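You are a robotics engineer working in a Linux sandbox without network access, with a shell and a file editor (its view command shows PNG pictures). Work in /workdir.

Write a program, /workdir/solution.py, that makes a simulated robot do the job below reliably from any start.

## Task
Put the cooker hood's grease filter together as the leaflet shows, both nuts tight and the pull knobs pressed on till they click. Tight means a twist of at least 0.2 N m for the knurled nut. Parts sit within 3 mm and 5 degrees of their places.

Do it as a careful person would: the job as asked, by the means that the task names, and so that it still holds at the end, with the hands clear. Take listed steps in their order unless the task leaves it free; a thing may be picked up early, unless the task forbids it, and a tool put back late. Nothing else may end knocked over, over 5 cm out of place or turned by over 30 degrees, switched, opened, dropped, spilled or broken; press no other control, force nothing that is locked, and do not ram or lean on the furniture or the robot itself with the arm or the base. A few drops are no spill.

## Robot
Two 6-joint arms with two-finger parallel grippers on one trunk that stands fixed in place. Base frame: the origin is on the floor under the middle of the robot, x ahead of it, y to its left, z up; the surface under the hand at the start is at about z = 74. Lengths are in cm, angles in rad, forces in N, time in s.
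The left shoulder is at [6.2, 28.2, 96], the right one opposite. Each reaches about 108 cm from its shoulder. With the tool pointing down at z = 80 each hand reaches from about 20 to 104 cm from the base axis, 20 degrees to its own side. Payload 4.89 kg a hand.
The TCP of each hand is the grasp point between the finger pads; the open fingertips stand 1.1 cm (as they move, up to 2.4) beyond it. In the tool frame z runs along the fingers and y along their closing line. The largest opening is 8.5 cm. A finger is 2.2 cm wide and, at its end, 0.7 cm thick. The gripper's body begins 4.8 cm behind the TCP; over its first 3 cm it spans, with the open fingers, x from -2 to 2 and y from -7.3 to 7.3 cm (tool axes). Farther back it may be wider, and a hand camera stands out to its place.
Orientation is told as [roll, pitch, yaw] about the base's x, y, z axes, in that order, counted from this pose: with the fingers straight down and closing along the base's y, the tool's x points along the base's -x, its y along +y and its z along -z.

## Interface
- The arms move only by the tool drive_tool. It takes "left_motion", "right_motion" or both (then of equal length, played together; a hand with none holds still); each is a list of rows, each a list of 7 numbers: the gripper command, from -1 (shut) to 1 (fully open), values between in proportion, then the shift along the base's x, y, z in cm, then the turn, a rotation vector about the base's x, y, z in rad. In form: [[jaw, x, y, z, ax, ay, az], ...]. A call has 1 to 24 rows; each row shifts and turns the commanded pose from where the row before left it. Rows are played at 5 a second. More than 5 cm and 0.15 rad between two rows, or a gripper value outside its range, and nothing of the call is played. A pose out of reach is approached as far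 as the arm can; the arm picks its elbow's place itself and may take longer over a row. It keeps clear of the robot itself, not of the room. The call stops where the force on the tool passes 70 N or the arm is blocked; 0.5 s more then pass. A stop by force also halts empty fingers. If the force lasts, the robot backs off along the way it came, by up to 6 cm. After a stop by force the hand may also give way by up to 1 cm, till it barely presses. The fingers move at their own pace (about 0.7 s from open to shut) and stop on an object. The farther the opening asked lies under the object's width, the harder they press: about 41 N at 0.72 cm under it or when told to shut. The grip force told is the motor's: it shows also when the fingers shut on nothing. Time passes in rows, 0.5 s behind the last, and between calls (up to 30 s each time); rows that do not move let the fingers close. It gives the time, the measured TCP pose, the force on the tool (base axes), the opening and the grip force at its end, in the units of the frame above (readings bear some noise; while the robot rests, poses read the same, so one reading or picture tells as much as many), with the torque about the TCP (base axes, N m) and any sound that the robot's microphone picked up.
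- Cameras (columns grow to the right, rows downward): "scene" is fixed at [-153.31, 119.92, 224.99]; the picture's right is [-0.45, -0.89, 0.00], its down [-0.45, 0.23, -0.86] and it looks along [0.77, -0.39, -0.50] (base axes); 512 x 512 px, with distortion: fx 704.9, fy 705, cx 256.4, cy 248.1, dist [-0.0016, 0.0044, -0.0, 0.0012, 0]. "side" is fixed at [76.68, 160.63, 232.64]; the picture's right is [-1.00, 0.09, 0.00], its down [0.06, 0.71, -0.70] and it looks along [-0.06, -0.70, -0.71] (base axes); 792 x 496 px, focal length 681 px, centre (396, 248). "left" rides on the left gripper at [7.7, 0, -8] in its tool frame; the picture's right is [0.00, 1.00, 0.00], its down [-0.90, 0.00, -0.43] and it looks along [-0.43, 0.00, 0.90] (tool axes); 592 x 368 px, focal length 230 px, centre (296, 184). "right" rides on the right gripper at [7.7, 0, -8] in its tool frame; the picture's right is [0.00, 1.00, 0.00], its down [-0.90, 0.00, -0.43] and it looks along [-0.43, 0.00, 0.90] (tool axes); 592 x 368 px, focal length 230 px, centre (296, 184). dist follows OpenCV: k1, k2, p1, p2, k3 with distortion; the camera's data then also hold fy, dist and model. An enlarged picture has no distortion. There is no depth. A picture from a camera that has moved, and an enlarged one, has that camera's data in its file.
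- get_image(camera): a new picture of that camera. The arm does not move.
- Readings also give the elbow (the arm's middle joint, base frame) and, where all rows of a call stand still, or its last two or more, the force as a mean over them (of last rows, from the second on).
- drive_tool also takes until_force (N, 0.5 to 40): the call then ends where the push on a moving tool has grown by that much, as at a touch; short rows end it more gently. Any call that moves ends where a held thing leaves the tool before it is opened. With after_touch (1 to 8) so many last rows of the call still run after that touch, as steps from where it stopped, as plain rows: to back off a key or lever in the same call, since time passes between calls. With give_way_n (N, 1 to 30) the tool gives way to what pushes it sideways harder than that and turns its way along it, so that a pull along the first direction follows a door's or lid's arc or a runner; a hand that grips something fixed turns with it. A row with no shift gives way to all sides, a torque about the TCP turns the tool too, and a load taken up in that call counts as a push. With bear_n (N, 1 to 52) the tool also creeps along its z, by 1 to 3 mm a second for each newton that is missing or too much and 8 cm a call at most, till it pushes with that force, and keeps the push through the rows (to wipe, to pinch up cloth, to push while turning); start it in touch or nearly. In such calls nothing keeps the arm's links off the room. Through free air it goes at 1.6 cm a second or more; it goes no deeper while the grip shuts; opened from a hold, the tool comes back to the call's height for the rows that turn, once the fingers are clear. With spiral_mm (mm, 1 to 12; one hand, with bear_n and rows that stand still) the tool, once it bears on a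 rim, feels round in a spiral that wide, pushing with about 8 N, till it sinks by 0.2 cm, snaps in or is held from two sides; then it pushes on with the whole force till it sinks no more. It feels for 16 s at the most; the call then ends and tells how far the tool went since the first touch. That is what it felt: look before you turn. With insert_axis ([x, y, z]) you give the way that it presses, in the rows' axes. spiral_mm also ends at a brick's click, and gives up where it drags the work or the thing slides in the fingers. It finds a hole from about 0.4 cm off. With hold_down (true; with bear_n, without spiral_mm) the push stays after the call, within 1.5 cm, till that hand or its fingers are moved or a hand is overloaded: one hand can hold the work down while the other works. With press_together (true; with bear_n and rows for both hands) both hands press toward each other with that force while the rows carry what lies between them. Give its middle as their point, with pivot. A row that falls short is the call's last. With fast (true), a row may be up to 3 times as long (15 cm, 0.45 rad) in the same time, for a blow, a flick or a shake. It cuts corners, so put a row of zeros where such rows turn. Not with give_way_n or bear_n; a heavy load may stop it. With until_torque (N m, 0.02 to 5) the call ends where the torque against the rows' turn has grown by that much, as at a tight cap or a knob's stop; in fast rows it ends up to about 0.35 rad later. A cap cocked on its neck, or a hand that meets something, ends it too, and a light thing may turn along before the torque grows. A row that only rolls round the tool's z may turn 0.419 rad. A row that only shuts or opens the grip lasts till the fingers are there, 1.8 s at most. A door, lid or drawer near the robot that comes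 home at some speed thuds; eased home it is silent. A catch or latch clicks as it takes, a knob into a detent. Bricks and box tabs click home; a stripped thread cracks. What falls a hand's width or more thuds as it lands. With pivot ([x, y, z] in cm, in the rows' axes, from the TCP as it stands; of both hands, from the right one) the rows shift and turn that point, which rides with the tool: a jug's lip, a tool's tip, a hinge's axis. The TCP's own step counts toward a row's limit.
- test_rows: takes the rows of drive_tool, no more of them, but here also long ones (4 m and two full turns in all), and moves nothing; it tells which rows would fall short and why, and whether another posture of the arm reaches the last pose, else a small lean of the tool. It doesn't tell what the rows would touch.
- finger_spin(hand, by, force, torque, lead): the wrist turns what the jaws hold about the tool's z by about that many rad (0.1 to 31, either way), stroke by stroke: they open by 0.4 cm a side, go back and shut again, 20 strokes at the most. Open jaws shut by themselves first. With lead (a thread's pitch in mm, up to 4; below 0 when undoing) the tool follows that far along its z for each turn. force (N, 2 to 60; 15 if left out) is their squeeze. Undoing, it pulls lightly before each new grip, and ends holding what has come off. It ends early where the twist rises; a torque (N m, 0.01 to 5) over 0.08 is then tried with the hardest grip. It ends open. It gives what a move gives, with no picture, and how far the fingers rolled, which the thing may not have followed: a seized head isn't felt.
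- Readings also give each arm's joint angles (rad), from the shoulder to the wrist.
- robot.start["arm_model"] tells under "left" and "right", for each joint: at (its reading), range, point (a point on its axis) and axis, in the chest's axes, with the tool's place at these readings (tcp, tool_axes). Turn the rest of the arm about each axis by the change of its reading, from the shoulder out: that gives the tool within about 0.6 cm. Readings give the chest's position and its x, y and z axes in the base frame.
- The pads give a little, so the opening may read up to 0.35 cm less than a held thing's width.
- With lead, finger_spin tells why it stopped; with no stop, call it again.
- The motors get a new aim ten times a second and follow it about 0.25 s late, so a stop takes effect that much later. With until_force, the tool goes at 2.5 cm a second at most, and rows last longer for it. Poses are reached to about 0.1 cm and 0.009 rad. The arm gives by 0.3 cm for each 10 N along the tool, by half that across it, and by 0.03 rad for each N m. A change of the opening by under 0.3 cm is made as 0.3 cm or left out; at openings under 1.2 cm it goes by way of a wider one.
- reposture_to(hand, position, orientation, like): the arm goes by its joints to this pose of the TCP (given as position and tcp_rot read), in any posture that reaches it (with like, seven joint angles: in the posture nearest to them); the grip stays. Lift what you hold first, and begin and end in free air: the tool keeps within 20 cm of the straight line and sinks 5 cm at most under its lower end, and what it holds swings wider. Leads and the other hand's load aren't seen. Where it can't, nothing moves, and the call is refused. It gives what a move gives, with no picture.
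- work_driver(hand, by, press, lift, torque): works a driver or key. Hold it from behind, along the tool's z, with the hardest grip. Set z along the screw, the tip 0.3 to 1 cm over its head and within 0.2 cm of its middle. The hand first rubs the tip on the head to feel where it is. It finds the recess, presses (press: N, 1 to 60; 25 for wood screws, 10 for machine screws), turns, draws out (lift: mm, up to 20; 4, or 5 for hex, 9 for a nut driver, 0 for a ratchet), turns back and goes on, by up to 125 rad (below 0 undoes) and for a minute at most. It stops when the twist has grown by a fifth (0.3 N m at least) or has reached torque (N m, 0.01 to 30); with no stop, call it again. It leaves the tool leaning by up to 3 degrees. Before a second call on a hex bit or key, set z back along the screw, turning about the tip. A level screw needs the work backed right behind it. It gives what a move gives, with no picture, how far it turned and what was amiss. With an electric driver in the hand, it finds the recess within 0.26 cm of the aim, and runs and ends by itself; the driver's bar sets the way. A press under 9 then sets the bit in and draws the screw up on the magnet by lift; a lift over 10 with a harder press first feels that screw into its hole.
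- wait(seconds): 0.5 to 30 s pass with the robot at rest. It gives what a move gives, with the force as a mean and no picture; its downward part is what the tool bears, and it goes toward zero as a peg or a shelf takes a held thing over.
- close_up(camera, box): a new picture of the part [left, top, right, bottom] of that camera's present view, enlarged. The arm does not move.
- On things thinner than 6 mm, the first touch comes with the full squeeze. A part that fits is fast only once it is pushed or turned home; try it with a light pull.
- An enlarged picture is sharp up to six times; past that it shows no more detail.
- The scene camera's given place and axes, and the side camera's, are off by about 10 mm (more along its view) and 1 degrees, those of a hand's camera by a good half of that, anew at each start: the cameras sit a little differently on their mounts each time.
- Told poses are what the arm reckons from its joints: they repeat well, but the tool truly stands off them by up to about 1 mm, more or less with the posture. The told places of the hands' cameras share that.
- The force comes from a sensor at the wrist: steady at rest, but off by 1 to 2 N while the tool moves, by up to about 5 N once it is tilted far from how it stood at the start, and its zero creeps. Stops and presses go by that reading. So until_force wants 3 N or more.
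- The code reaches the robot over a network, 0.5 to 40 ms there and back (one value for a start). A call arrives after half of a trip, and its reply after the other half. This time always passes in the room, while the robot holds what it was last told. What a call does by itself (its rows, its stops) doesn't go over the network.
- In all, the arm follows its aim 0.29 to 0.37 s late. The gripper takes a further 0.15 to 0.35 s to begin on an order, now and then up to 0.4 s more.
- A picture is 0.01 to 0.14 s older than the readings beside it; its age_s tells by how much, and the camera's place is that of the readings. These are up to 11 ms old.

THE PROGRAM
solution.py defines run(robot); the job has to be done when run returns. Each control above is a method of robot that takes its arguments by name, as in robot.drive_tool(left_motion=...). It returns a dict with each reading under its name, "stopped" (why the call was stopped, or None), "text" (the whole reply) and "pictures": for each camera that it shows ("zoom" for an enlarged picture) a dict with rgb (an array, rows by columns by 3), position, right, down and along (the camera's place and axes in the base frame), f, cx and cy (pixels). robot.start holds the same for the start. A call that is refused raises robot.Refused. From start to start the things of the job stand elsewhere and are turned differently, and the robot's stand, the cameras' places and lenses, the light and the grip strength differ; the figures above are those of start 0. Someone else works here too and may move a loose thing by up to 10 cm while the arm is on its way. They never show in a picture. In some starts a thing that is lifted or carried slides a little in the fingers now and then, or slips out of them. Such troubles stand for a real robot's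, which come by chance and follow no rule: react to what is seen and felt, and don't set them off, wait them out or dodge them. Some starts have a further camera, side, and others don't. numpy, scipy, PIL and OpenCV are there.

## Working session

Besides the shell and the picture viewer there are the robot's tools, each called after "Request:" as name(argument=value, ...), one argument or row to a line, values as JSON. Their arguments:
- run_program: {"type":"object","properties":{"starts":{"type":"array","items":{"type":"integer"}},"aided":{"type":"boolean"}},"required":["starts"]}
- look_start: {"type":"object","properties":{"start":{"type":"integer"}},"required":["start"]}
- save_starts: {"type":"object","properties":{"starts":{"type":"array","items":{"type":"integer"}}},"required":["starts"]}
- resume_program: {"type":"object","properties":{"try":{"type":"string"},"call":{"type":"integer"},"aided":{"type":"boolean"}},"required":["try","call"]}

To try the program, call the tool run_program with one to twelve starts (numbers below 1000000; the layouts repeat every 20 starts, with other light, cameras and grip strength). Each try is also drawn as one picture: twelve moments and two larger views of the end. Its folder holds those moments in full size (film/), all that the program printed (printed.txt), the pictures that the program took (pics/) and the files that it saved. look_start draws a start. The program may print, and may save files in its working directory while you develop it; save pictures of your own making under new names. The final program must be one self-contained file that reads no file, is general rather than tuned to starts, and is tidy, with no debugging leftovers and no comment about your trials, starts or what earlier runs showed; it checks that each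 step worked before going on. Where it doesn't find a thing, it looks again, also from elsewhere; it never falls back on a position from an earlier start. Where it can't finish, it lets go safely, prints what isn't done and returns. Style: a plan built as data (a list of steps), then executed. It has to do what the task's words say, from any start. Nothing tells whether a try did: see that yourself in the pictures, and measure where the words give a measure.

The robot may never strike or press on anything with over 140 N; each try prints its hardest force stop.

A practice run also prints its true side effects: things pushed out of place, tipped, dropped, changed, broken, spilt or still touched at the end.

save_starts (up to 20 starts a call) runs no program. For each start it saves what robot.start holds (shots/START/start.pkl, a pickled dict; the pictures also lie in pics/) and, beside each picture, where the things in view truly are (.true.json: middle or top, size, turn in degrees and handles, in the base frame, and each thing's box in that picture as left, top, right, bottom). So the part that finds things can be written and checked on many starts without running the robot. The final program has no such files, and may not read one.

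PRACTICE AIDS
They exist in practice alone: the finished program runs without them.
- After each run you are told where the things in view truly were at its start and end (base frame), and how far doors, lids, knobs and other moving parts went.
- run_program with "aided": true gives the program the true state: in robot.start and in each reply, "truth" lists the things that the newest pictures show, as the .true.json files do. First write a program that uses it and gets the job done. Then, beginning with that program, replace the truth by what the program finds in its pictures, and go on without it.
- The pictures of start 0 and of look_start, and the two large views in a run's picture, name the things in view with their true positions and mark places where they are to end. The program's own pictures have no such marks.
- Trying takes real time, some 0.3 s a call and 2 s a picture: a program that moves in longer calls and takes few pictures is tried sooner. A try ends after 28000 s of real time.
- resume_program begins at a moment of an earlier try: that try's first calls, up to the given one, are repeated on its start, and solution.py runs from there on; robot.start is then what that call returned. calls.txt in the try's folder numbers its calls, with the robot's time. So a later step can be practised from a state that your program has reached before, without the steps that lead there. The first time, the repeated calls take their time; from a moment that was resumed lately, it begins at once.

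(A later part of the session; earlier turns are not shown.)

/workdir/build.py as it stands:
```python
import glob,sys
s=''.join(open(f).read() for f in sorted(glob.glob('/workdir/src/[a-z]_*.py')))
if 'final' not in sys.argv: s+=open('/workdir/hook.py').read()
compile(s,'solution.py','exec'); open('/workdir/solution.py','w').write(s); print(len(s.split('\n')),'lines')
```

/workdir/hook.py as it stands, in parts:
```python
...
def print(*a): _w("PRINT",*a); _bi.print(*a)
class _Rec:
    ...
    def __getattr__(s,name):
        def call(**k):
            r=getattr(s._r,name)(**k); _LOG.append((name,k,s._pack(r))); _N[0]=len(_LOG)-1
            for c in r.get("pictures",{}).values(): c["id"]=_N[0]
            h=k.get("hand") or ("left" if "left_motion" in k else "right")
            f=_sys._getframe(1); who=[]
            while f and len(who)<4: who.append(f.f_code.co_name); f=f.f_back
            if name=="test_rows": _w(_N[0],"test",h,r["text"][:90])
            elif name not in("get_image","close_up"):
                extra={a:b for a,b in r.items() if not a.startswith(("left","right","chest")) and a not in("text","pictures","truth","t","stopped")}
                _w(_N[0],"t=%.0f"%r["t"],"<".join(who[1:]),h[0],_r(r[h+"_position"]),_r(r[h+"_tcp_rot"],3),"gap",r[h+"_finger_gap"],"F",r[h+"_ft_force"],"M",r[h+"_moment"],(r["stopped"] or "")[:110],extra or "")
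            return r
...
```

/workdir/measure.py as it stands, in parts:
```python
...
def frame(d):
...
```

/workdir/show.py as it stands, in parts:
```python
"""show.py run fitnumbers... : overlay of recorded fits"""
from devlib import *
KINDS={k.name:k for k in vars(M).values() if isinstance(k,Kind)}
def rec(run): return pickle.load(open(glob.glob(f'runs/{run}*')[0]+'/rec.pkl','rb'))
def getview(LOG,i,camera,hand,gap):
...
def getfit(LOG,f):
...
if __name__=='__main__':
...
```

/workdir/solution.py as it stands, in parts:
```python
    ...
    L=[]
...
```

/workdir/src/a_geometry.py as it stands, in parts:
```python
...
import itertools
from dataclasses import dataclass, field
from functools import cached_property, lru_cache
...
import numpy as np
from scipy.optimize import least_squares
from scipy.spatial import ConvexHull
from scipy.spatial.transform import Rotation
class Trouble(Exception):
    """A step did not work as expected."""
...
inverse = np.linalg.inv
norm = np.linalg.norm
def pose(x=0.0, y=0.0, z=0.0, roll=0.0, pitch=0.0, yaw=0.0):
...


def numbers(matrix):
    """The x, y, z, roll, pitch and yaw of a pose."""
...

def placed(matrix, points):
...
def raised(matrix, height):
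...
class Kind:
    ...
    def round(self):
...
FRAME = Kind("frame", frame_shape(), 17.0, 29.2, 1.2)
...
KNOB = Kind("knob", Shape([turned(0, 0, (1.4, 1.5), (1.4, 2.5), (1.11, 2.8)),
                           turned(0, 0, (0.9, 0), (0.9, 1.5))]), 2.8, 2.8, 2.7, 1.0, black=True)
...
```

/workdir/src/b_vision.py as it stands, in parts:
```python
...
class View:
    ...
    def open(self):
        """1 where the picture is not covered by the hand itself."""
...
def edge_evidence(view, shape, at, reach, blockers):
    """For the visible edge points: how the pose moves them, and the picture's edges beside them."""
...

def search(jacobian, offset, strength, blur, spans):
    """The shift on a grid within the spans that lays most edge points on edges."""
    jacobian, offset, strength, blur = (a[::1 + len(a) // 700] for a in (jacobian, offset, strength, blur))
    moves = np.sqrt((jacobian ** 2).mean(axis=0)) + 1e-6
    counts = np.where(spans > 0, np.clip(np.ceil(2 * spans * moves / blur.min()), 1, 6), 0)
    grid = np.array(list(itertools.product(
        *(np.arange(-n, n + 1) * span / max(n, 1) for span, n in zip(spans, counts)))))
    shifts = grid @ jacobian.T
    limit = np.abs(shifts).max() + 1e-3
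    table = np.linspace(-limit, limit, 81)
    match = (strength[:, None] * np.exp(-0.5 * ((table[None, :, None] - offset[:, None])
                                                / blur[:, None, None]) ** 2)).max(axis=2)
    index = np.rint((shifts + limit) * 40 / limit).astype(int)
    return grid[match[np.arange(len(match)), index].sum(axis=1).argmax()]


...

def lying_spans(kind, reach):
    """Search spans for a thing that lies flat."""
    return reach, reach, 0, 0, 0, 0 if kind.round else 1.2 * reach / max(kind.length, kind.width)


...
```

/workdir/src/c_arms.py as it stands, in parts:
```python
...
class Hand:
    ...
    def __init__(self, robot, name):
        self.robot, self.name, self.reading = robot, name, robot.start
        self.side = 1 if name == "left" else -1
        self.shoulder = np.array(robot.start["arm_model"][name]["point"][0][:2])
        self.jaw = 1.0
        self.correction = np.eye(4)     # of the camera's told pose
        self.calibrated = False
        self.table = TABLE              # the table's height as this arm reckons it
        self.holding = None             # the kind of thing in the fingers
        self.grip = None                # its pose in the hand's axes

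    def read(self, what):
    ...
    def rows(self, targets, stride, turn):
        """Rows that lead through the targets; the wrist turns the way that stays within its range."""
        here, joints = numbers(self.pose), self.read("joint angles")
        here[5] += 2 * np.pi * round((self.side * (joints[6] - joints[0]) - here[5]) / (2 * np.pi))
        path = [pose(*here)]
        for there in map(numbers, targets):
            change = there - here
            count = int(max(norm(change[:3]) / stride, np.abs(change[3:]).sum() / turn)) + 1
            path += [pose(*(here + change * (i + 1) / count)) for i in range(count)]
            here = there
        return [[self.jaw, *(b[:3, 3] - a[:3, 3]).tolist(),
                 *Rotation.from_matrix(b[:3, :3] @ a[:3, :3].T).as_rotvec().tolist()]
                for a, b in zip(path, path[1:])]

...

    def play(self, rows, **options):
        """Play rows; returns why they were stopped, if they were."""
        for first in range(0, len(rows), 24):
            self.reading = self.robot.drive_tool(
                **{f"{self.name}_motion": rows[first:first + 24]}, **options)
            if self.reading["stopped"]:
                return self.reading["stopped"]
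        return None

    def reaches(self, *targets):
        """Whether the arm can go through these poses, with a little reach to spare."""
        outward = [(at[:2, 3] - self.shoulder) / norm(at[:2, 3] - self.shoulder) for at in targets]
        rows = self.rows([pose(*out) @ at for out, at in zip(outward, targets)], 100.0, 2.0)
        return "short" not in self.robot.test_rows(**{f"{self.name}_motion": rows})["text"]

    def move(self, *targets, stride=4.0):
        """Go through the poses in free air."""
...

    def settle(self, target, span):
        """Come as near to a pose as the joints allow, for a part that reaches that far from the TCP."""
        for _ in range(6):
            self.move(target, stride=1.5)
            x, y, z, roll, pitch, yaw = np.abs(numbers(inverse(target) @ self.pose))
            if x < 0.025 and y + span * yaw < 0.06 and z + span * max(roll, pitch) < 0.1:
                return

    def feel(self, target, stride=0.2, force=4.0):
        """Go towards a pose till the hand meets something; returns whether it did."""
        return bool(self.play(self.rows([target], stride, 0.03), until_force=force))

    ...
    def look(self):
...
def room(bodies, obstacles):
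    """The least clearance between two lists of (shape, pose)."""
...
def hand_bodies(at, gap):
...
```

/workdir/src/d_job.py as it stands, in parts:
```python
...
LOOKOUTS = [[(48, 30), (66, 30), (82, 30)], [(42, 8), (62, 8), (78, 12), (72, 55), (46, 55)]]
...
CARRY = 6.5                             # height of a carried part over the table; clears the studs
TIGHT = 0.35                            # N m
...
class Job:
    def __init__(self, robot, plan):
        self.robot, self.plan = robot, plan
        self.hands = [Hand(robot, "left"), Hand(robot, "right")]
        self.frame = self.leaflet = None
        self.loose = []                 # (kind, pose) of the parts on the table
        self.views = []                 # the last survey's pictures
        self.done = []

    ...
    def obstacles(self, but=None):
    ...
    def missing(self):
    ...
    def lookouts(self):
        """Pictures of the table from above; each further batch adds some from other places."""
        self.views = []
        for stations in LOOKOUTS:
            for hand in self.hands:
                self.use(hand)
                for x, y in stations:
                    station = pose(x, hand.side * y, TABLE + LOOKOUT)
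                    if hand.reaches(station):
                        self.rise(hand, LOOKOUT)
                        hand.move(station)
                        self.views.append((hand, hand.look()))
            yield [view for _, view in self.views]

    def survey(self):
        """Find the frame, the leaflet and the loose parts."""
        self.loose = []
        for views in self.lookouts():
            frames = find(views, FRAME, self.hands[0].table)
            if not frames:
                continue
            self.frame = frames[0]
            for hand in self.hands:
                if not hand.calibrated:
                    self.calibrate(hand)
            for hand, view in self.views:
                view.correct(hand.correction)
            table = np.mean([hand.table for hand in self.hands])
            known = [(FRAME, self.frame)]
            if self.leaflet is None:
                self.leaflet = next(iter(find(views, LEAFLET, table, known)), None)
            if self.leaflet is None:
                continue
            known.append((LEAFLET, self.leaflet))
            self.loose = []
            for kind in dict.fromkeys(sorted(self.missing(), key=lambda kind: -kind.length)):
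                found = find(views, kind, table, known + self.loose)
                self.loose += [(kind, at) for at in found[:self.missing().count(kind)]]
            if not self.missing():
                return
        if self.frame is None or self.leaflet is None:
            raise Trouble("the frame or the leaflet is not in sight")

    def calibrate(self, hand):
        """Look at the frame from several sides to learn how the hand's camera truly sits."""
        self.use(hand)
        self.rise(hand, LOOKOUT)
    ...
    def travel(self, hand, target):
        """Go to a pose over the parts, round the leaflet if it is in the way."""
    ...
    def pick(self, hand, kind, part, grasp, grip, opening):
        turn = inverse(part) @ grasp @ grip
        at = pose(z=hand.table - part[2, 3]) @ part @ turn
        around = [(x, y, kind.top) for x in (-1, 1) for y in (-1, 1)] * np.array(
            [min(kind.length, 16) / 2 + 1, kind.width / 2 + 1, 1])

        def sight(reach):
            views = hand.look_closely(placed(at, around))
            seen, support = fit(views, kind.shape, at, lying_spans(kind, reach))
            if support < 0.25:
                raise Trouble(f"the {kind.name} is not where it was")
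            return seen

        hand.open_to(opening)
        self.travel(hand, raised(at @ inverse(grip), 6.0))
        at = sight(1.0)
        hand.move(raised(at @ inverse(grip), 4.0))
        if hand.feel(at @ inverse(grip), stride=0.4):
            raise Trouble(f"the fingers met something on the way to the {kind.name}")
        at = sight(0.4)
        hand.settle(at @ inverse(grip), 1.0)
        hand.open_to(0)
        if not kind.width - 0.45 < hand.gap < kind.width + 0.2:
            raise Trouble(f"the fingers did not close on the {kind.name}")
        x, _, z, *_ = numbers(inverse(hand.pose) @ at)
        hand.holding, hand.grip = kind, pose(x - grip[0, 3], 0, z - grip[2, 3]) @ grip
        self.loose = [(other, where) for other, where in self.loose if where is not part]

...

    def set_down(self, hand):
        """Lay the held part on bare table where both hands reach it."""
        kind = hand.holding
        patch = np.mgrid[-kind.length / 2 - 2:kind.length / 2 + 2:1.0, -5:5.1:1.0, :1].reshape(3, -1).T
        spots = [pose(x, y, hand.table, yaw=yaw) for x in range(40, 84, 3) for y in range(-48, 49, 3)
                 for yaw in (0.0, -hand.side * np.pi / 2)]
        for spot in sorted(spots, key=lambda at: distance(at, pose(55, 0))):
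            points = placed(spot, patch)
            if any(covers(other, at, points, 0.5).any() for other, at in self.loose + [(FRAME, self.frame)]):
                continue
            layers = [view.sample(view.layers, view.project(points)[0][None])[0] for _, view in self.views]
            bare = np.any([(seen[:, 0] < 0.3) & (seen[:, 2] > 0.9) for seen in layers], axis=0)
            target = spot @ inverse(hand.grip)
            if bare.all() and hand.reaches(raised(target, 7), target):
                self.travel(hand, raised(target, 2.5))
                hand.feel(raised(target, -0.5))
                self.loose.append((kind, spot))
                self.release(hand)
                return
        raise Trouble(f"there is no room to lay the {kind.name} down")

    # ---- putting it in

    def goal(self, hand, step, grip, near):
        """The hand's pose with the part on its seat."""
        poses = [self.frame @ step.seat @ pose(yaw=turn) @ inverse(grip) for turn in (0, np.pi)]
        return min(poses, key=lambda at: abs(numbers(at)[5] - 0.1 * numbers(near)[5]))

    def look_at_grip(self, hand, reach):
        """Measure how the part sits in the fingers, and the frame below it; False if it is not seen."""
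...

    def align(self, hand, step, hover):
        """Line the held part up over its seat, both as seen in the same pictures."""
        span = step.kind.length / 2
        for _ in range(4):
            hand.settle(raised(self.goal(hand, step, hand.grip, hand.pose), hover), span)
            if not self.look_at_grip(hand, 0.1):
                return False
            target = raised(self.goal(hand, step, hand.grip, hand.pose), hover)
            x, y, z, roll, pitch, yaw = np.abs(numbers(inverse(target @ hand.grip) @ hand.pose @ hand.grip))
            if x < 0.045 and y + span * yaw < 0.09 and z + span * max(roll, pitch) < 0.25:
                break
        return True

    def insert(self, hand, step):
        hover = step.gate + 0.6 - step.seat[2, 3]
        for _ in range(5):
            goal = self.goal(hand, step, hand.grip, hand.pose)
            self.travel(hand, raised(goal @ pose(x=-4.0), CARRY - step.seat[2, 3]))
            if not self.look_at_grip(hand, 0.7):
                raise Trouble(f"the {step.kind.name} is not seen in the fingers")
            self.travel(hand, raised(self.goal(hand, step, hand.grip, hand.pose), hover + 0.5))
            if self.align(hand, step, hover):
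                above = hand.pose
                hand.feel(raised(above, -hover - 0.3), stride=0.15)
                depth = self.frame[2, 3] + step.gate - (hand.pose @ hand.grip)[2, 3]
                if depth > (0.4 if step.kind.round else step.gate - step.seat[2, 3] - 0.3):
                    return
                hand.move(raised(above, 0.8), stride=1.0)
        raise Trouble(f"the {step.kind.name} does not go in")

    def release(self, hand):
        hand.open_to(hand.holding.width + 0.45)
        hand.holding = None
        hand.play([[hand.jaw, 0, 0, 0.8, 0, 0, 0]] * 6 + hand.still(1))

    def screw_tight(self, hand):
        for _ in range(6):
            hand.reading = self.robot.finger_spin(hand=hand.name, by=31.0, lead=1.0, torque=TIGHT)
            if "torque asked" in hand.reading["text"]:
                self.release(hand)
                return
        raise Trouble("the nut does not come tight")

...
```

```bash
cd /workdir
python3 - <<'E'
import re
s=open('src/b_vision.py').read()
a=s.index('def search('); b=s.index('def lying_spans')
new='''class Evidence:
    """The pictures' edges beside a shape's visible edge points, and how its pose moves those points."""

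    def __init__(self, views, shape, at, reach, blockers):
        found = [part for part in (edge_evidence(view, shape, at, reach, blockers) for view in views) if part]
        self.empty = not found
        if found:
            self.jacobian, self.offset, self.strength, self.pixel = map(np.concatenate, zip(*found))

    def search(self, spans, blur, count):
        """The shifts on a grid within the spans that lay most edge points on edges."""
        some = slice(None, None, 1 + len(self.pixel) // 700)
        jacobian, offset, strength = self.jacobian[some], self.offset[some], self.strength[some]
        blur = np.maximum(blur, 0.6 * self.pixel[some])
        moves = np.sqrt((jacobian ** 2).mean(axis=0)) + 1e-6
        steps = np.where(spans > 0, np.clip(np.ceil(2 * spans * moves / blur.min()), 1, 9), 0)
        grid = np.stack(np.meshgrid(*(np.arange(-n, n + 1) * span / max(n, 1)
                                      for span, n in zip(spans, steps)), indexing="ij"), axis=-1)
        shifts = (grid.reshape(-1, 6) @ jacobian.T).astype(np.float32)
        limit = np.abs(shifts).max() + 1e-3
        table = np.linspace(-limit, limit, 121)
        match = (strength[:, None] * np.exp(-0.5 * ((table[None, :, None] - offset[:, None])
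                                                    / blur[:, None, None]) ** 2)).max(axis=2)
        index = np.rint((shifts + limit) * 60 / limit).astype(int)
        score = match[np.arange(len(match)), index].sum(axis=1).reshape(grid.shape[:-1])
        cross = ndimage.generate_binary_structure(6, 1)
        peaks = score == ndimage.maximum_filter(score, footprint=cross, mode="nearest")
        return list(grid[peaks][np.argsort(-score[peaks])[:count]])

    def refine(self, shift, blurs, freedom, gone):
        """The nearest best shift, and how well each edge point then lies on an edge."""
        free, shift = freedom > 0, np.array(shift, float)
        prior = 1 / freedom[free] ** 2
        for blur in blurs:
            blur = np.maximum(blur, 0.6 * self.pixel)
            miss = self.offset - (self.jacobian @ shift)[:, None]
            weight = self.strength * np.exp(-0.5 * (miss / blur[:, None]) ** 2)
            miss, weight = miss[np.arange(len(miss)), weight.argmax(axis=1)], weight.max(axis=1)
            weighted = self.jacobian[:, free].T * weight / (2 * blur) ** 2
            shift[free] += np.linalg.solve(weighted @ self.jacobian[:, free] + np.diag(prior),
                                           weighted @ miss - prior * (gone + shift)[free])
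        return shift, weight


def fit(views, shape, start, spans, slack=(0,) * 6, blockers=()):
    """Lay a shape's edges on the pictures' edges.

    Spans give how far x, y, z, roll, pitch and yaw (in the shape's axes) are searched, slack how far
    they may merely give way. Returns the pose and its support: the share of the evidence that
    agrees with it, in the searched direction where that is least.
    """
    spans = np.array(spans, float)
    freedom, widest = np.maximum(spans, slack), max(spans[:3].max(), 0.2)
    rough = Evidence(views, shape, start, 2 * widest + 0.15, blockers)
    if rough.empty:
        return start, 0.0
    blurs = np.geomspace(max(widest / 10, 0.04), 0.03, 6)
    guesses = [rough.refine(shift, blurs, freedom, 0)
               for shift in [np.zeros(6)] + rough.search(spans, widest / 8, 16)]
    guesses.sort(key=lambda guess: -guess[1].mean())
    results, tried = [(0.0, start, 0.0)], []
    for shift, weight in guesses:
        if len(tried) == 4 or weight.mean() < 0.8 * guesses[0][1].mean():
            break
        if any(np.abs(rough.jacobian @ (shift - other)).max() < 0.1 for other in tried):
            continue
        tried.append(shift)
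        at = start @ pose(*shift)
        close = Evidence(views, shape, at, 0.15 + widest / 8, blockers)
        if not close.empty:
            shift, weight = close.refine(np.zeros(6), blurs, freedom, shift)
            say = close.jacobian[:, spans > 0] ** 2
            results.append((weight.mean(), at @ pose(*shift), (weight @ say / (say.sum(axis=0) + 1.0)).min()))
    return max(results, key=lambda result: result[0])[1:]


'''
open('src/b_vision.py','w').write(s[:a]+new+s[b:])
s=open('src/a_geometry.py').read()
s=s.replace('from dataclasses import dataclass, field','from dataclasses import dataclass').replace('from scipy.optimize','from scipy import ndimage\nfrom scipy.optimize')
open('src/a_geometry.py','w').write(s)
E
cat > t7.py <<'E'
"""bench in-hand fits with perturbed starts"""
from show import *
rng=np.random.default_rng(0)
for run in sys.argv[1].split(','):
  LOG,FITS=rec(run)
  for n,f in enumerate(FITS):
    if f[0]=='look_at_grip' and f[1]==sys.argv[2] and (len(sys.argv)<4 or str(n) in sys.argv[3:]):
        V,shape,start,spans,slack,bl=getfit(LOG,f); k=KINDS[f[1]]
        spans=(0.7,0,0.7,0,0 if k.round else 0.12,0)
        t=time.time(); ref,sup=fit(V,shape,start,spans,slack,bl); t=time.time()-t
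        errs=[]
        for i in range(8):
            d=rng.uniform(-1,1,6)*np.array([.6,.04,.6,0.003,0 if k.round else .09,0.003])
            at,s=fit(V,shape,ref@pose(*d),spans,slack,bl)
            errs.append(norm(placed(at,shape.points)-placed(ref,shape.points),axis=1).max())
        print(run,n,'%.2fs sup %.2f'%(t,sup),numbers(inverse(V[0].hand)@ref),np.round(errs,2))
E
python3 t7.py 011 trough
```

```text
011 38 0.09s sup 0.65 [ 3.252 -0.043 -3.095  0.001 -0.005  0.002] [0.   0.   0.   0.   0.01 0.01 0.   0.  ]
011 40 0.07s sup 0.61 [ 3.238 -0.013 -3.081  0.003 -0.004  0.003] [0.   0.01 0.01 0.   0.   0.   0.01 0.01]
011 46 0.07s sup 0.65 [ 0.022 -0.035 -3.201  0.001 -0.002 -0.001] [0.01 0.   0.01 0.02 0.   0.   0.   0.01]
011 48 0.06s sup 0.67 [ 0.006 -0.05  -3.197  0.001 -0.001 -0.001] [0.   0.01 0.01 0.   0.01 0.01 0.   0.  ]
011 54 0.06s sup 0.55 [-0.058 -0.029 -3.188  0.001 -0.002 -0.001] [0.01 0.   0.01 0.01 0.01 0.01 0.   0.  ]
011 56 0.06s sup 0.58 [-0.058 -0.038 -3.188  0.    -0.002 -0.   ] [0.   0.01 0.01 0.01 0.   0.   0.01 0.  ]
011 58 0.06s sup 0.60 [-0.068 -0.038 -3.173 -0.    -0.003 -0.   ] [0.   0.   0.   0.   0.01 0.   0.   0.01]
011 60 0.07s sup 0.55 [-0.053 -0.049 -3.147  0.001 -0.005 -0.   ] [0.   0.   0.01 0.   0.   0.01 0.01 0.  ]
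011 62 0.07s sup 0.59 [-0.022 -0.054 -3.187  0.001 -0.003 -0.   ] [0.   0.   0.   0.01 0.   0.   0.   0.01]
011 68 0.07s sup 0.64 [ 0.021 -0.071 -3.095 -0.002 -0.004  0.001] [0.   0.01 0.   0.   0.01 0.   0.   0.  ]
011 70 0.07s sup 0.63 [ 0.002 -0.038 -3.053 -0.005 -0.003  0.   ] [0.   0.01 0.01 0.01 0.01 0.01 0.   0.01]
011 72 0.07s sup 0.67 [ 0.029 -0.063 -3.068 -0.007 -0.007  0.001] [0.01 0.   0.   0.01 0.   0.01 0.   0.  ]
011 74 0.07s sup 0.60 [ 0.025 -0.045 -3.073 -0.009 -0.008  0.001] [0.01 0.01 0.01 0.01 0.01 0.   0.01 0.01]
011 76 0.07s sup 0.64 [ 0.027 -0.056 -3.048 -0.007 -0.007  0.001] [0.01 0.01 0.01 0.01 0.01 0.01 0.01 0.01]
011 78 0.07s sup 0.59 [ 0.014 -0.06  -3.056 -0.008 -0.008 -0.   ] [0.01 0.   0.01 0.01 0.01 0.01 0.01 0.01]
011 80 0.11s sup 0.63 [-0.015 -0.049 -3.051 -0.009 -0.009 -0.   ] [0.   0.01 0.01 0.01 0.   0.01 0.01 0.01]
011 82 0.06s sup 0.57 [ 0.014 -0.026 -3.031 -0.009 -0.012  0.   ] [0.01 0.01 0.   0.01 0.01 0.01 0.01 0.01]
011 84 0.07s sup 0.67 [ 0.002 -0.054 -3.042 -0.009 -0.013 -0.   ] [0.01 0.01 0.01 0.02 0.01 0.01 0.01 0.01]
011 86 0.07s sup 0.62 [-0.011 -0.048 -3.042 -0.01  -0.012 -0.   ] [0.01 0.01 0.01 0.01 0.01 0.01 0.01 0.01]
```

```bash
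cd /workdir && python3 t7.py 010 baffle | head -12; cat t1.py t3.py; python3 t3.py 2>&1 | tail -22
```

```text
from devlib import *
for s in STARTS[:10]:
    L,T=data(s); t0=time.time(); good={};bad={}; best={}
    for c in L[:6]:
        v=mkview(c)
        for k in (FRAME,BAR,TROUGH,BAFFLE,NUT,KNOB):
            for p in candidates(v,k,74):
                q,sup=fit([v],k.shape,p,lying_spans(k,0.7),(0,0,0.5,0.01,0.01,0) if not k.round else (0,)*6); sc=resemblance(v,k,q)
                d,i=min([(distance(q,t),i) for i,(kk,t) in enumerate(T) if kk is k]+[(99,-1)])
                r=(round(float(sc),2),round(float(sup),2))
                if d<2.0: best[i]=max(best.get(i,(0,0)),r,key=sum)
                else: bad.setdefault(k.name,[]).append(r+tuple(q[:2,3].round().astype(int).tolist()))
    print('start',s,round(time.time()-t0,1),'s')
    for k in (FRAME,BAR,TROUGH,BAFFLE,NUT,KNOB):
        print('  ',k.name,'worst',min([best.get(i,(0,0)) for i,(kk,t) in enumerate(T) if kk is k],key=sum),'bad',len(bad.get(k.name,[])),sorted(bad.get(k.name,[]),key=lambda b:-b[0]-b[1])[:4 if k is KNOB else 2])
from devlib import *
K={}; ims=[]
for s in STARTS:
    L,T=data(s); t0=time.time()
    F=find([mkview(c) for c in L[2:4]],FRAME,74); Ft=[p for k,p in T if k is FRAME][0]
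    print(s,'frames',len(F),numbers(F[0])[[0,1,5]],'true',numbers(Ft)[[0,1,5]],round(time.time()-t0,1))
    for h in ('left','right'):
        C=[c for c in L if c['tag']=='frame' and c['hand']==h]
        k,f,w=calibrate([mkview(c) for c in C[::2]],F[0]); K[s,h]=k,f
        print('   ',h,numbers(k),numbers(f)[[0,1,2,5]],'worst',round(w,3),round(time.time()-t0,1))
pickle.dump(K,open('tmp/K.pkl','wb'))
    right [-0.196 -0.123  1.663 -0.003  0.002  0.009] [70.6    5.765 74.048 -0.058] worst 0.043 15.5
7 frames 1 [71.342  7.27   0.072] true [70.5   7.6   0.07] 3.0
    left [ 0.222 -0.24  -1.165  0.005  0.002 -0.006] [70.463  7.617 73.894  0.082] worst 0.043 8.4
    right [-0.297 -0.119 -0.632  0.001 -0.009  0.001] [70.455  7.678 73.899  0.076] worst 0.1 13.7
9 frames 1 [58.271  7.327 -0.12 ] true [57.5    7.6   -0.122] 2.3
    left [ 0.074 -0.136 -0.743  0.003  0.003  0.003] [57.571  7.563 73.874 -0.12 ] worst 0.057 8.2
    right [-0.334 -0.113  0.078  0.003  0.007  0.   ] [57.539  7.586 74.101 -0.126] worst 0.035 14.5
12 frames 1 [70.156  0.479  0.08 ] true [71.    0.3   0.07] 2.9
    left [-0.127 -0.601  1.128 -0.003 -0.009  0.004] [71.024  0.32  73.96   0.074] worst 0.033 8.6
    right [ 0.204  0.47   0.619 -0.001 -0.009  0.002] [71.036  0.343 74.019  0.074] worst 0.042 13.9
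14 frames 1 [60.972 -4.489  0.027] true [61.4   -4.5    0.035] 3.2
    left [ 0.606  0.298 -0.579 -0.008  0.008 -0.006] [61.417 -4.466 73.867  0.029] worst 0.04 8.7
    right [-0.013  0.134  1.077  0.002 -0.     0.004] [61.473 -4.459 73.998  0.022] worst 0.044 16.3
15 frames 1 [76.234 -8.998  0.021] true [76.5   -9.4   -3.124] 3.5
    left [-0.469 -0.153 -0.53   0.008  0.013  0.003] [76.531 -9.431 73.948  0.016] worst 0.114 10.2
    right [-0.244  0.012 -0.057 -0.005 -0.004  0.001] [76.466 -9.435 74.109  0.017] worst 0.052 17.4
17 frames 1 [84.77  -6.448  0.138] true [84.5  -6.7   0.14] 2.1
    left [-0.178 -0.163  0.023  0.002 -0.002  0.002] [84.476 -6.74  73.818  0.135] worst 0.048 7.4
    right [ 0.266  0.264  0.065  0.013 -0.008 -0.009] [84.421 -6.584 74.094  0.137] worst 0.05 12.6
18 frames 1 [59.162  5.463  0.031] true [59.1    5.4    0.035] 2.3
    left [-0.041  0.135 -0.084 -0.003 -0.002  0.01 ] [59.05   5.409 73.857  0.031] worst 0.053 8.5
    right [ 0.238 -0.219 -0.017 -0.004 -0.007 -0.003] [59.063  5.386 73.979  0.03 ] worst 0.033 14.6
```

```bash
cd /workdir && python3 - <<'E'
s=open('src/c_arms.py').read()
s=s.replace('''        self.jaw = 1.0
''','''        self.jaw, self.aim = 1.0, self.pose     # what the arm was last told
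''')
s=s.replace('here, joints = numbers(self.pose), self.read("joint angles")','here, joints = numbers(self.aim), self.read("joint angles")')
a=s.index('    def play('); b=s.index('    def reaches(')
s=s[:a]+'''    def call(self, control, **arguments):
        """Use a control that moves the hand by itself."""
        self.reading = getattr(self.robot, control)(**arguments)
        self.aim = self.pose

    def play(self, rows, **options):
        """Play rows; returns why they were stopped, if they were."""
        for first in range(0, len(rows), 24):
            aim, batch = self.aim.copy(), rows[first:first + 24]
            for row in batch:
                aim[:3, 3] += row[1:4]
                aim[:3, :3] = Rotation.from_rotvec(row[4:]).as_matrix() @ aim[:3, :3]
            self.call("drive_tool", **{f"{self.name}_motion": batch}, **options)
            if self.reading["stopped"]:
                return self.reading["stopped"]
            miss = numbers(inverse(aim) @ self.pose)
            if norm(miss[:3]) < 0.3 and norm(miss[3:]) < 0.03:
                self.aim = aim @ pose(*(miss * (0.2 if len(batch) > 2 else 0)))
        return None

'''+s[b:]
a=s.index('    def settle('); b=s.index('    def feel(')
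s=s[:a]+'''    def settle(self, target):
        """The arm goes in steps of a millimetre: find the one nearest to a pose along the hand's x."""
        self.move(target, stride=1.5)
        tried, aim = [], self.aim
        for nudge in ((0.04, 0.04), (-0.04, -0.04), (-0.04, 0.04), (0.04, -0.04), None):
            tried.append((abs(numbers(inverse(target) @ self.pose)[0]), self.aim))
            if tried[-1][0] < 0.03:
                return
            self.move(aim @ pose(*nudge) if nudge else min(tried, key=lambda one: one[0])[1])

'''+s[b:]
open('src/c_arms.py','w').write(s)

s=open('src/d_job.py').read()
s=s.replace("        hand.settle(at @ inverse(grip), 1.0)\n","        hand.move(at @ inverse(grip))\n")
s=s.replace("""        self.views = []                 # the last survey's pictures
""","""        self.ground = None              # the part of the table on which things were found
""")
s=s.replace('''        self.views = []
        for stations in LOOKOUTS:''','''        views = []
        for stations in LOOKOUTS:''').replace('''                        self.views.append((hand, hand.look()))
            yield [view for _, view in self.views]''','''                        views.append((hand, hand.look()))
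            yield views''')
s=s.replace('''        for views in self.lookouts():
            frames''','''        for taken in self.lookouts():
            views = [view for _, view in taken]
            frames''').replace("for hand, view in self.views:","for hand, view in taken:")
s=s.replace('''            if not self.missing():
                return
        if self.frame is None or self.leaflet is None:
            raise Trouble("the frame or the leaflet is not in sight")
''','''            if not self.missing():
                break
        if self.frame is None or self.leaflet is None:
            raise Trouble("the frame or the leaflet is not in sight")
        if self.ground is None:
            self.ground = Delaunay(np.vstack([placed(at, kind.shape.points)[:, :2]
                                              for kind, at in self.loose + [(FRAME, self.frame)]]))
''')
a=s.index('    def set_down('); b=s.index('    # ---- putting it in')
s=s[:a]+'''    def set_down(self, hand):
        """Lay the held part on bare table, where both hands reach it if that can be."""
        kind = hand.holding
        spots = [pose(*(np.array(xy) + self.ground.min_bound), hand.table, yaw=yaw)
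                 for xy in itertools.product(*(np.arange(0, size, 2.0) for size in
                                               self.ground.max_bound - self.ground.min_bound))
                 for yaw in (0.0, 0.8, -0.8, -hand.side * np.pi / 2)]
        spots.sort(key=lambda at: max(norm(at[:2, 3] - other.shoulder) for other in self.hands))
        for spot in spots:
            target = spot @ inverse(hand.grip)
            bodies = [(kind.shape, spot)] + hand_bodies(target, kind.width + 1.6)
            if (self.ground.find_simplex(placed(spot, kind.shape.points[::7])[:, :2]).min() >= 0
                    and room(bodies, self.obstacles()) > 1.2 and hand.reaches(raised(target, 7), target)):
                self.travel(hand, raised(target, 3.5))
                hand.feel(raised(target, -0.5))
                if (hand.pose @ hand.grip)[2, 3] < hand.table + 0.4:
                    self.loose.append((kind, spot))
                    self.release(hand)
                    return
                self.loose.append((KNOB, spot))
        raise Trouble(f"there is no room to lay the {kind.name} down")

'''+s[b:]
a=s.index('    def align('); b=s.index('    def release(')
s=s[:a]+'''    def insert(self, hand, step):
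        """Line the held part up over its seat, both as seen in the same pictures, and lower it."""
        def over(height, x=0.0):
            return raised(self.goal(hand, step, hand.grip, hand.pose) @ pose(x=x), height - step.seat[2, 3])

        for dither in (0.0, 0.0, 0.07, -0.07, 0.14, -0.14):
            self.travel(hand, over(CARRY, -4.0))
            if not self.look_at_grip(hand, 0.7):
                raise Trouble(f"the {step.kind.name} is not seen in the fingers")
            self.travel(hand, over(step.gate + 0.5))
            if not self.look_at_grip(hand, 0.1):
                continue
            hand.settle(over(step.gate + 0.5, dither))
            above = hand.aim
            hand.feel(raised(above, step.seat[2, 3] - step.gate - 0.8), stride=0.15)
            depth = self.frame[2, 3] + step.gate - (hand.pose @ hand.grip)[2, 3]
            if depth > (0.4 if step.kind.round else step.gate - step.seat[2, 3] - 0.3):
                return
            hand.move(raised(above, 0.8), stride=1.0)
        raise Trouble(f"the {step.kind.name} does not go in")

'''+s[b:]
s=s.replace('hand.reading = self.robot.finger_spin(hand=hand.name, by=31.0, lead=1.0, torque=TIGHT)','hand.call("finger_spin", hand=hand.name, by=31.0, lead=1.0, torque=TIGHT)')
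open('src/d_job.py','w').write(s)
s=open('src/a_geometry.py').read()
s=s.replace('from scipy.spatial import ConvexHull','from scipy.spatial import ConvexHull, Delaunay')
open('src/a_geometry.py','w').write(s)
s=open('hook.py').read()
s=s.replace('''extra or "")''','''extra or "",("TEXT "+r["text"][:400].replace("\\n"," | ")) if name!="drive_tool" or "bear_n" in k else "")''')
open('hook.py','w').write(s)
E
python3 build.py
```

```text
1071 lines
```

Request:
run_program(
  starts=[0],
)

```text
start 0: the program ran to its end; ended at 1406 s after 796 calls; force stops 0; side effects: none; picture: runs/013_start0/film.png
truly, at the start (base frame, cm): filter frame middle [72.6, 5.0, 76.4], turned -90.0 degrees; grease trough middle [62.2, 24.6, 74.7], turned -97.0 degrees; grease trough middle [54.8, 37.7, 74.7], turned 12.0 degrees; grease trough middle [66.0, 42.6, 74.7], turned 129.0 degrees; grease trough middle [79.8, 24.4, 74.7], turned -89.0 degrees; grease trough middle [81.4, 35.2, 74.7], turned -87.0 degrees; grease trough middle [66.1, 54.6, 74.7], turned -109.0 degrees; baffle middle [70.5, -20.7, 74.7], turned -169.0 degrees; baffle middle [71.9, -41.9, 74.7], turned -32.0 degrees; baffle middle [62.5, -30.1, 74.7], turned 174.0 degrees; baffle middle [85.6, -8.0, 74.7], turned 170.0 degrees; baffle middle [82.2, -29.1, 74.7], turned -10.0 degrees; clamp bar middle [58.4, -4.9, 75.0], turned -89.0 degrees; knurled nut middle [92.6, -12.1, 74.7], turned 148.0 degrees; pull knob middle [86.3, 17.0, 75.4], turned -85.0 degrees; knurled nut middle [89.0, -37.4, 74.7], turned -46.0 degrees
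truly, at the end (base frame, cm): filter frame middle [72.5, 5.8, 76.4], turned -91.0 degrees; grease trough middle [72.6, 11.8, 75.1], turned -91.0 degrees; grease trough middle [72.6, 15.8, 75.1], turned 89.0 degrees; grease trough middle [72.5, 7.8, 75.1], turned 89.0 degrees; grease trough middle [72.3, -4.2, 75.1], turned -91.0 degrees; grease trough middle [72.4, -0.2, 75.1], turned -91.0 degrees; grease trough middle [72.4, 3.8, 75.1], turned -91.0 degrees; baffle middle [72.5, 5.7, 75.8], turned -91.0 degrees; baffle middle [72.4, 1.8, 75.8], turned -91.0 degrees; baffle middle [72.4, -2.2, 75.8], turned 89.0 degrees; baffle middle [72.7, 13.8, 75.8], turned 89.0 degrees; baffle middle [72.6, 9.8, 75.8], turned -91.0 degrees; clamp bar middle [72.6, 5.8, 77.5], turned -91.0 degrees; knurled nut middle [72.7, 19.3, 78.2], turned 32.0 degrees; pull knob middle [72.7, 11.8, 78.9], turned -83.0 degrees; knurled nut middle [72.3, -7.7, 78.1], turned 9.0 degrees
trough at +10 support 0.47 off 0.09 [-0.078  0.039  0.006  0.001 -0.    -0.   ]
trough at +6 support 0.51 off 0.1 [ 0.042 -0.008  0.058 -0.002  0.003 -0.   ]
trough at +2 support 0.53 off 0.12 [-0.044  0.001  0.062 -0.004  0.006 -0.001]
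trough at -2 support 0.52 off 0.06 [-0.024 -0.017  0.021  0.003 -0.001 -0.003]
trough at -6 support 0.51 off 0.08 [ 0.029 -0.065  0.013  0.001 -0.001  0.001]
trough at -10 support 0.48 off 0.05 [ 0.005  0.003  0.003  0.004 -0.004  0.004]
baffle at -8 support 0.63 off 0.43 [-0.225  0.052  0.151  0.    -0.024 -0.002]
baffle at -4 support 0.64 off 0.42 [-0.221  0.059  0.142  0.    -0.023  0.   ]
baffle at +0 support 0.64 off 0.36 [-0.231 -0.01   0.127 -0.001 -0.016  0.006]
baffle at +4 support 0.63 off 0.41 [-0.228 -0.008  0.143  0.002 -0.021  0.005]
baffle at +8 support 0.6 off 0.4 [-0.226 -0.     0.118  0.001 -0.023 -0.   ]
clamp bar support 0.28 off 0.41 [-0.038 -0.069 -0.12  -0.003  0.019 -0.001]
nut at -13.5 support 0.72 off 0.11 [-0.004 -0.004 -0.105  0.001  0.    -0.   ]
nut at +13.5 support 0.73 off 0.03 [ 0.027  0.003 -0.02   0.001  0.    -0.   ]
knob at -6 support 0.56 off 0.11 [ 0.106 -0.031 -0.021  0.003  0.     0.   ]
knob at +6: the knob does not go in
knob at +6 support 0.5 off 0.12 [ 0.108 -0.025  0.022  0.003  0.     0.   ]
The filter is assembled.
```

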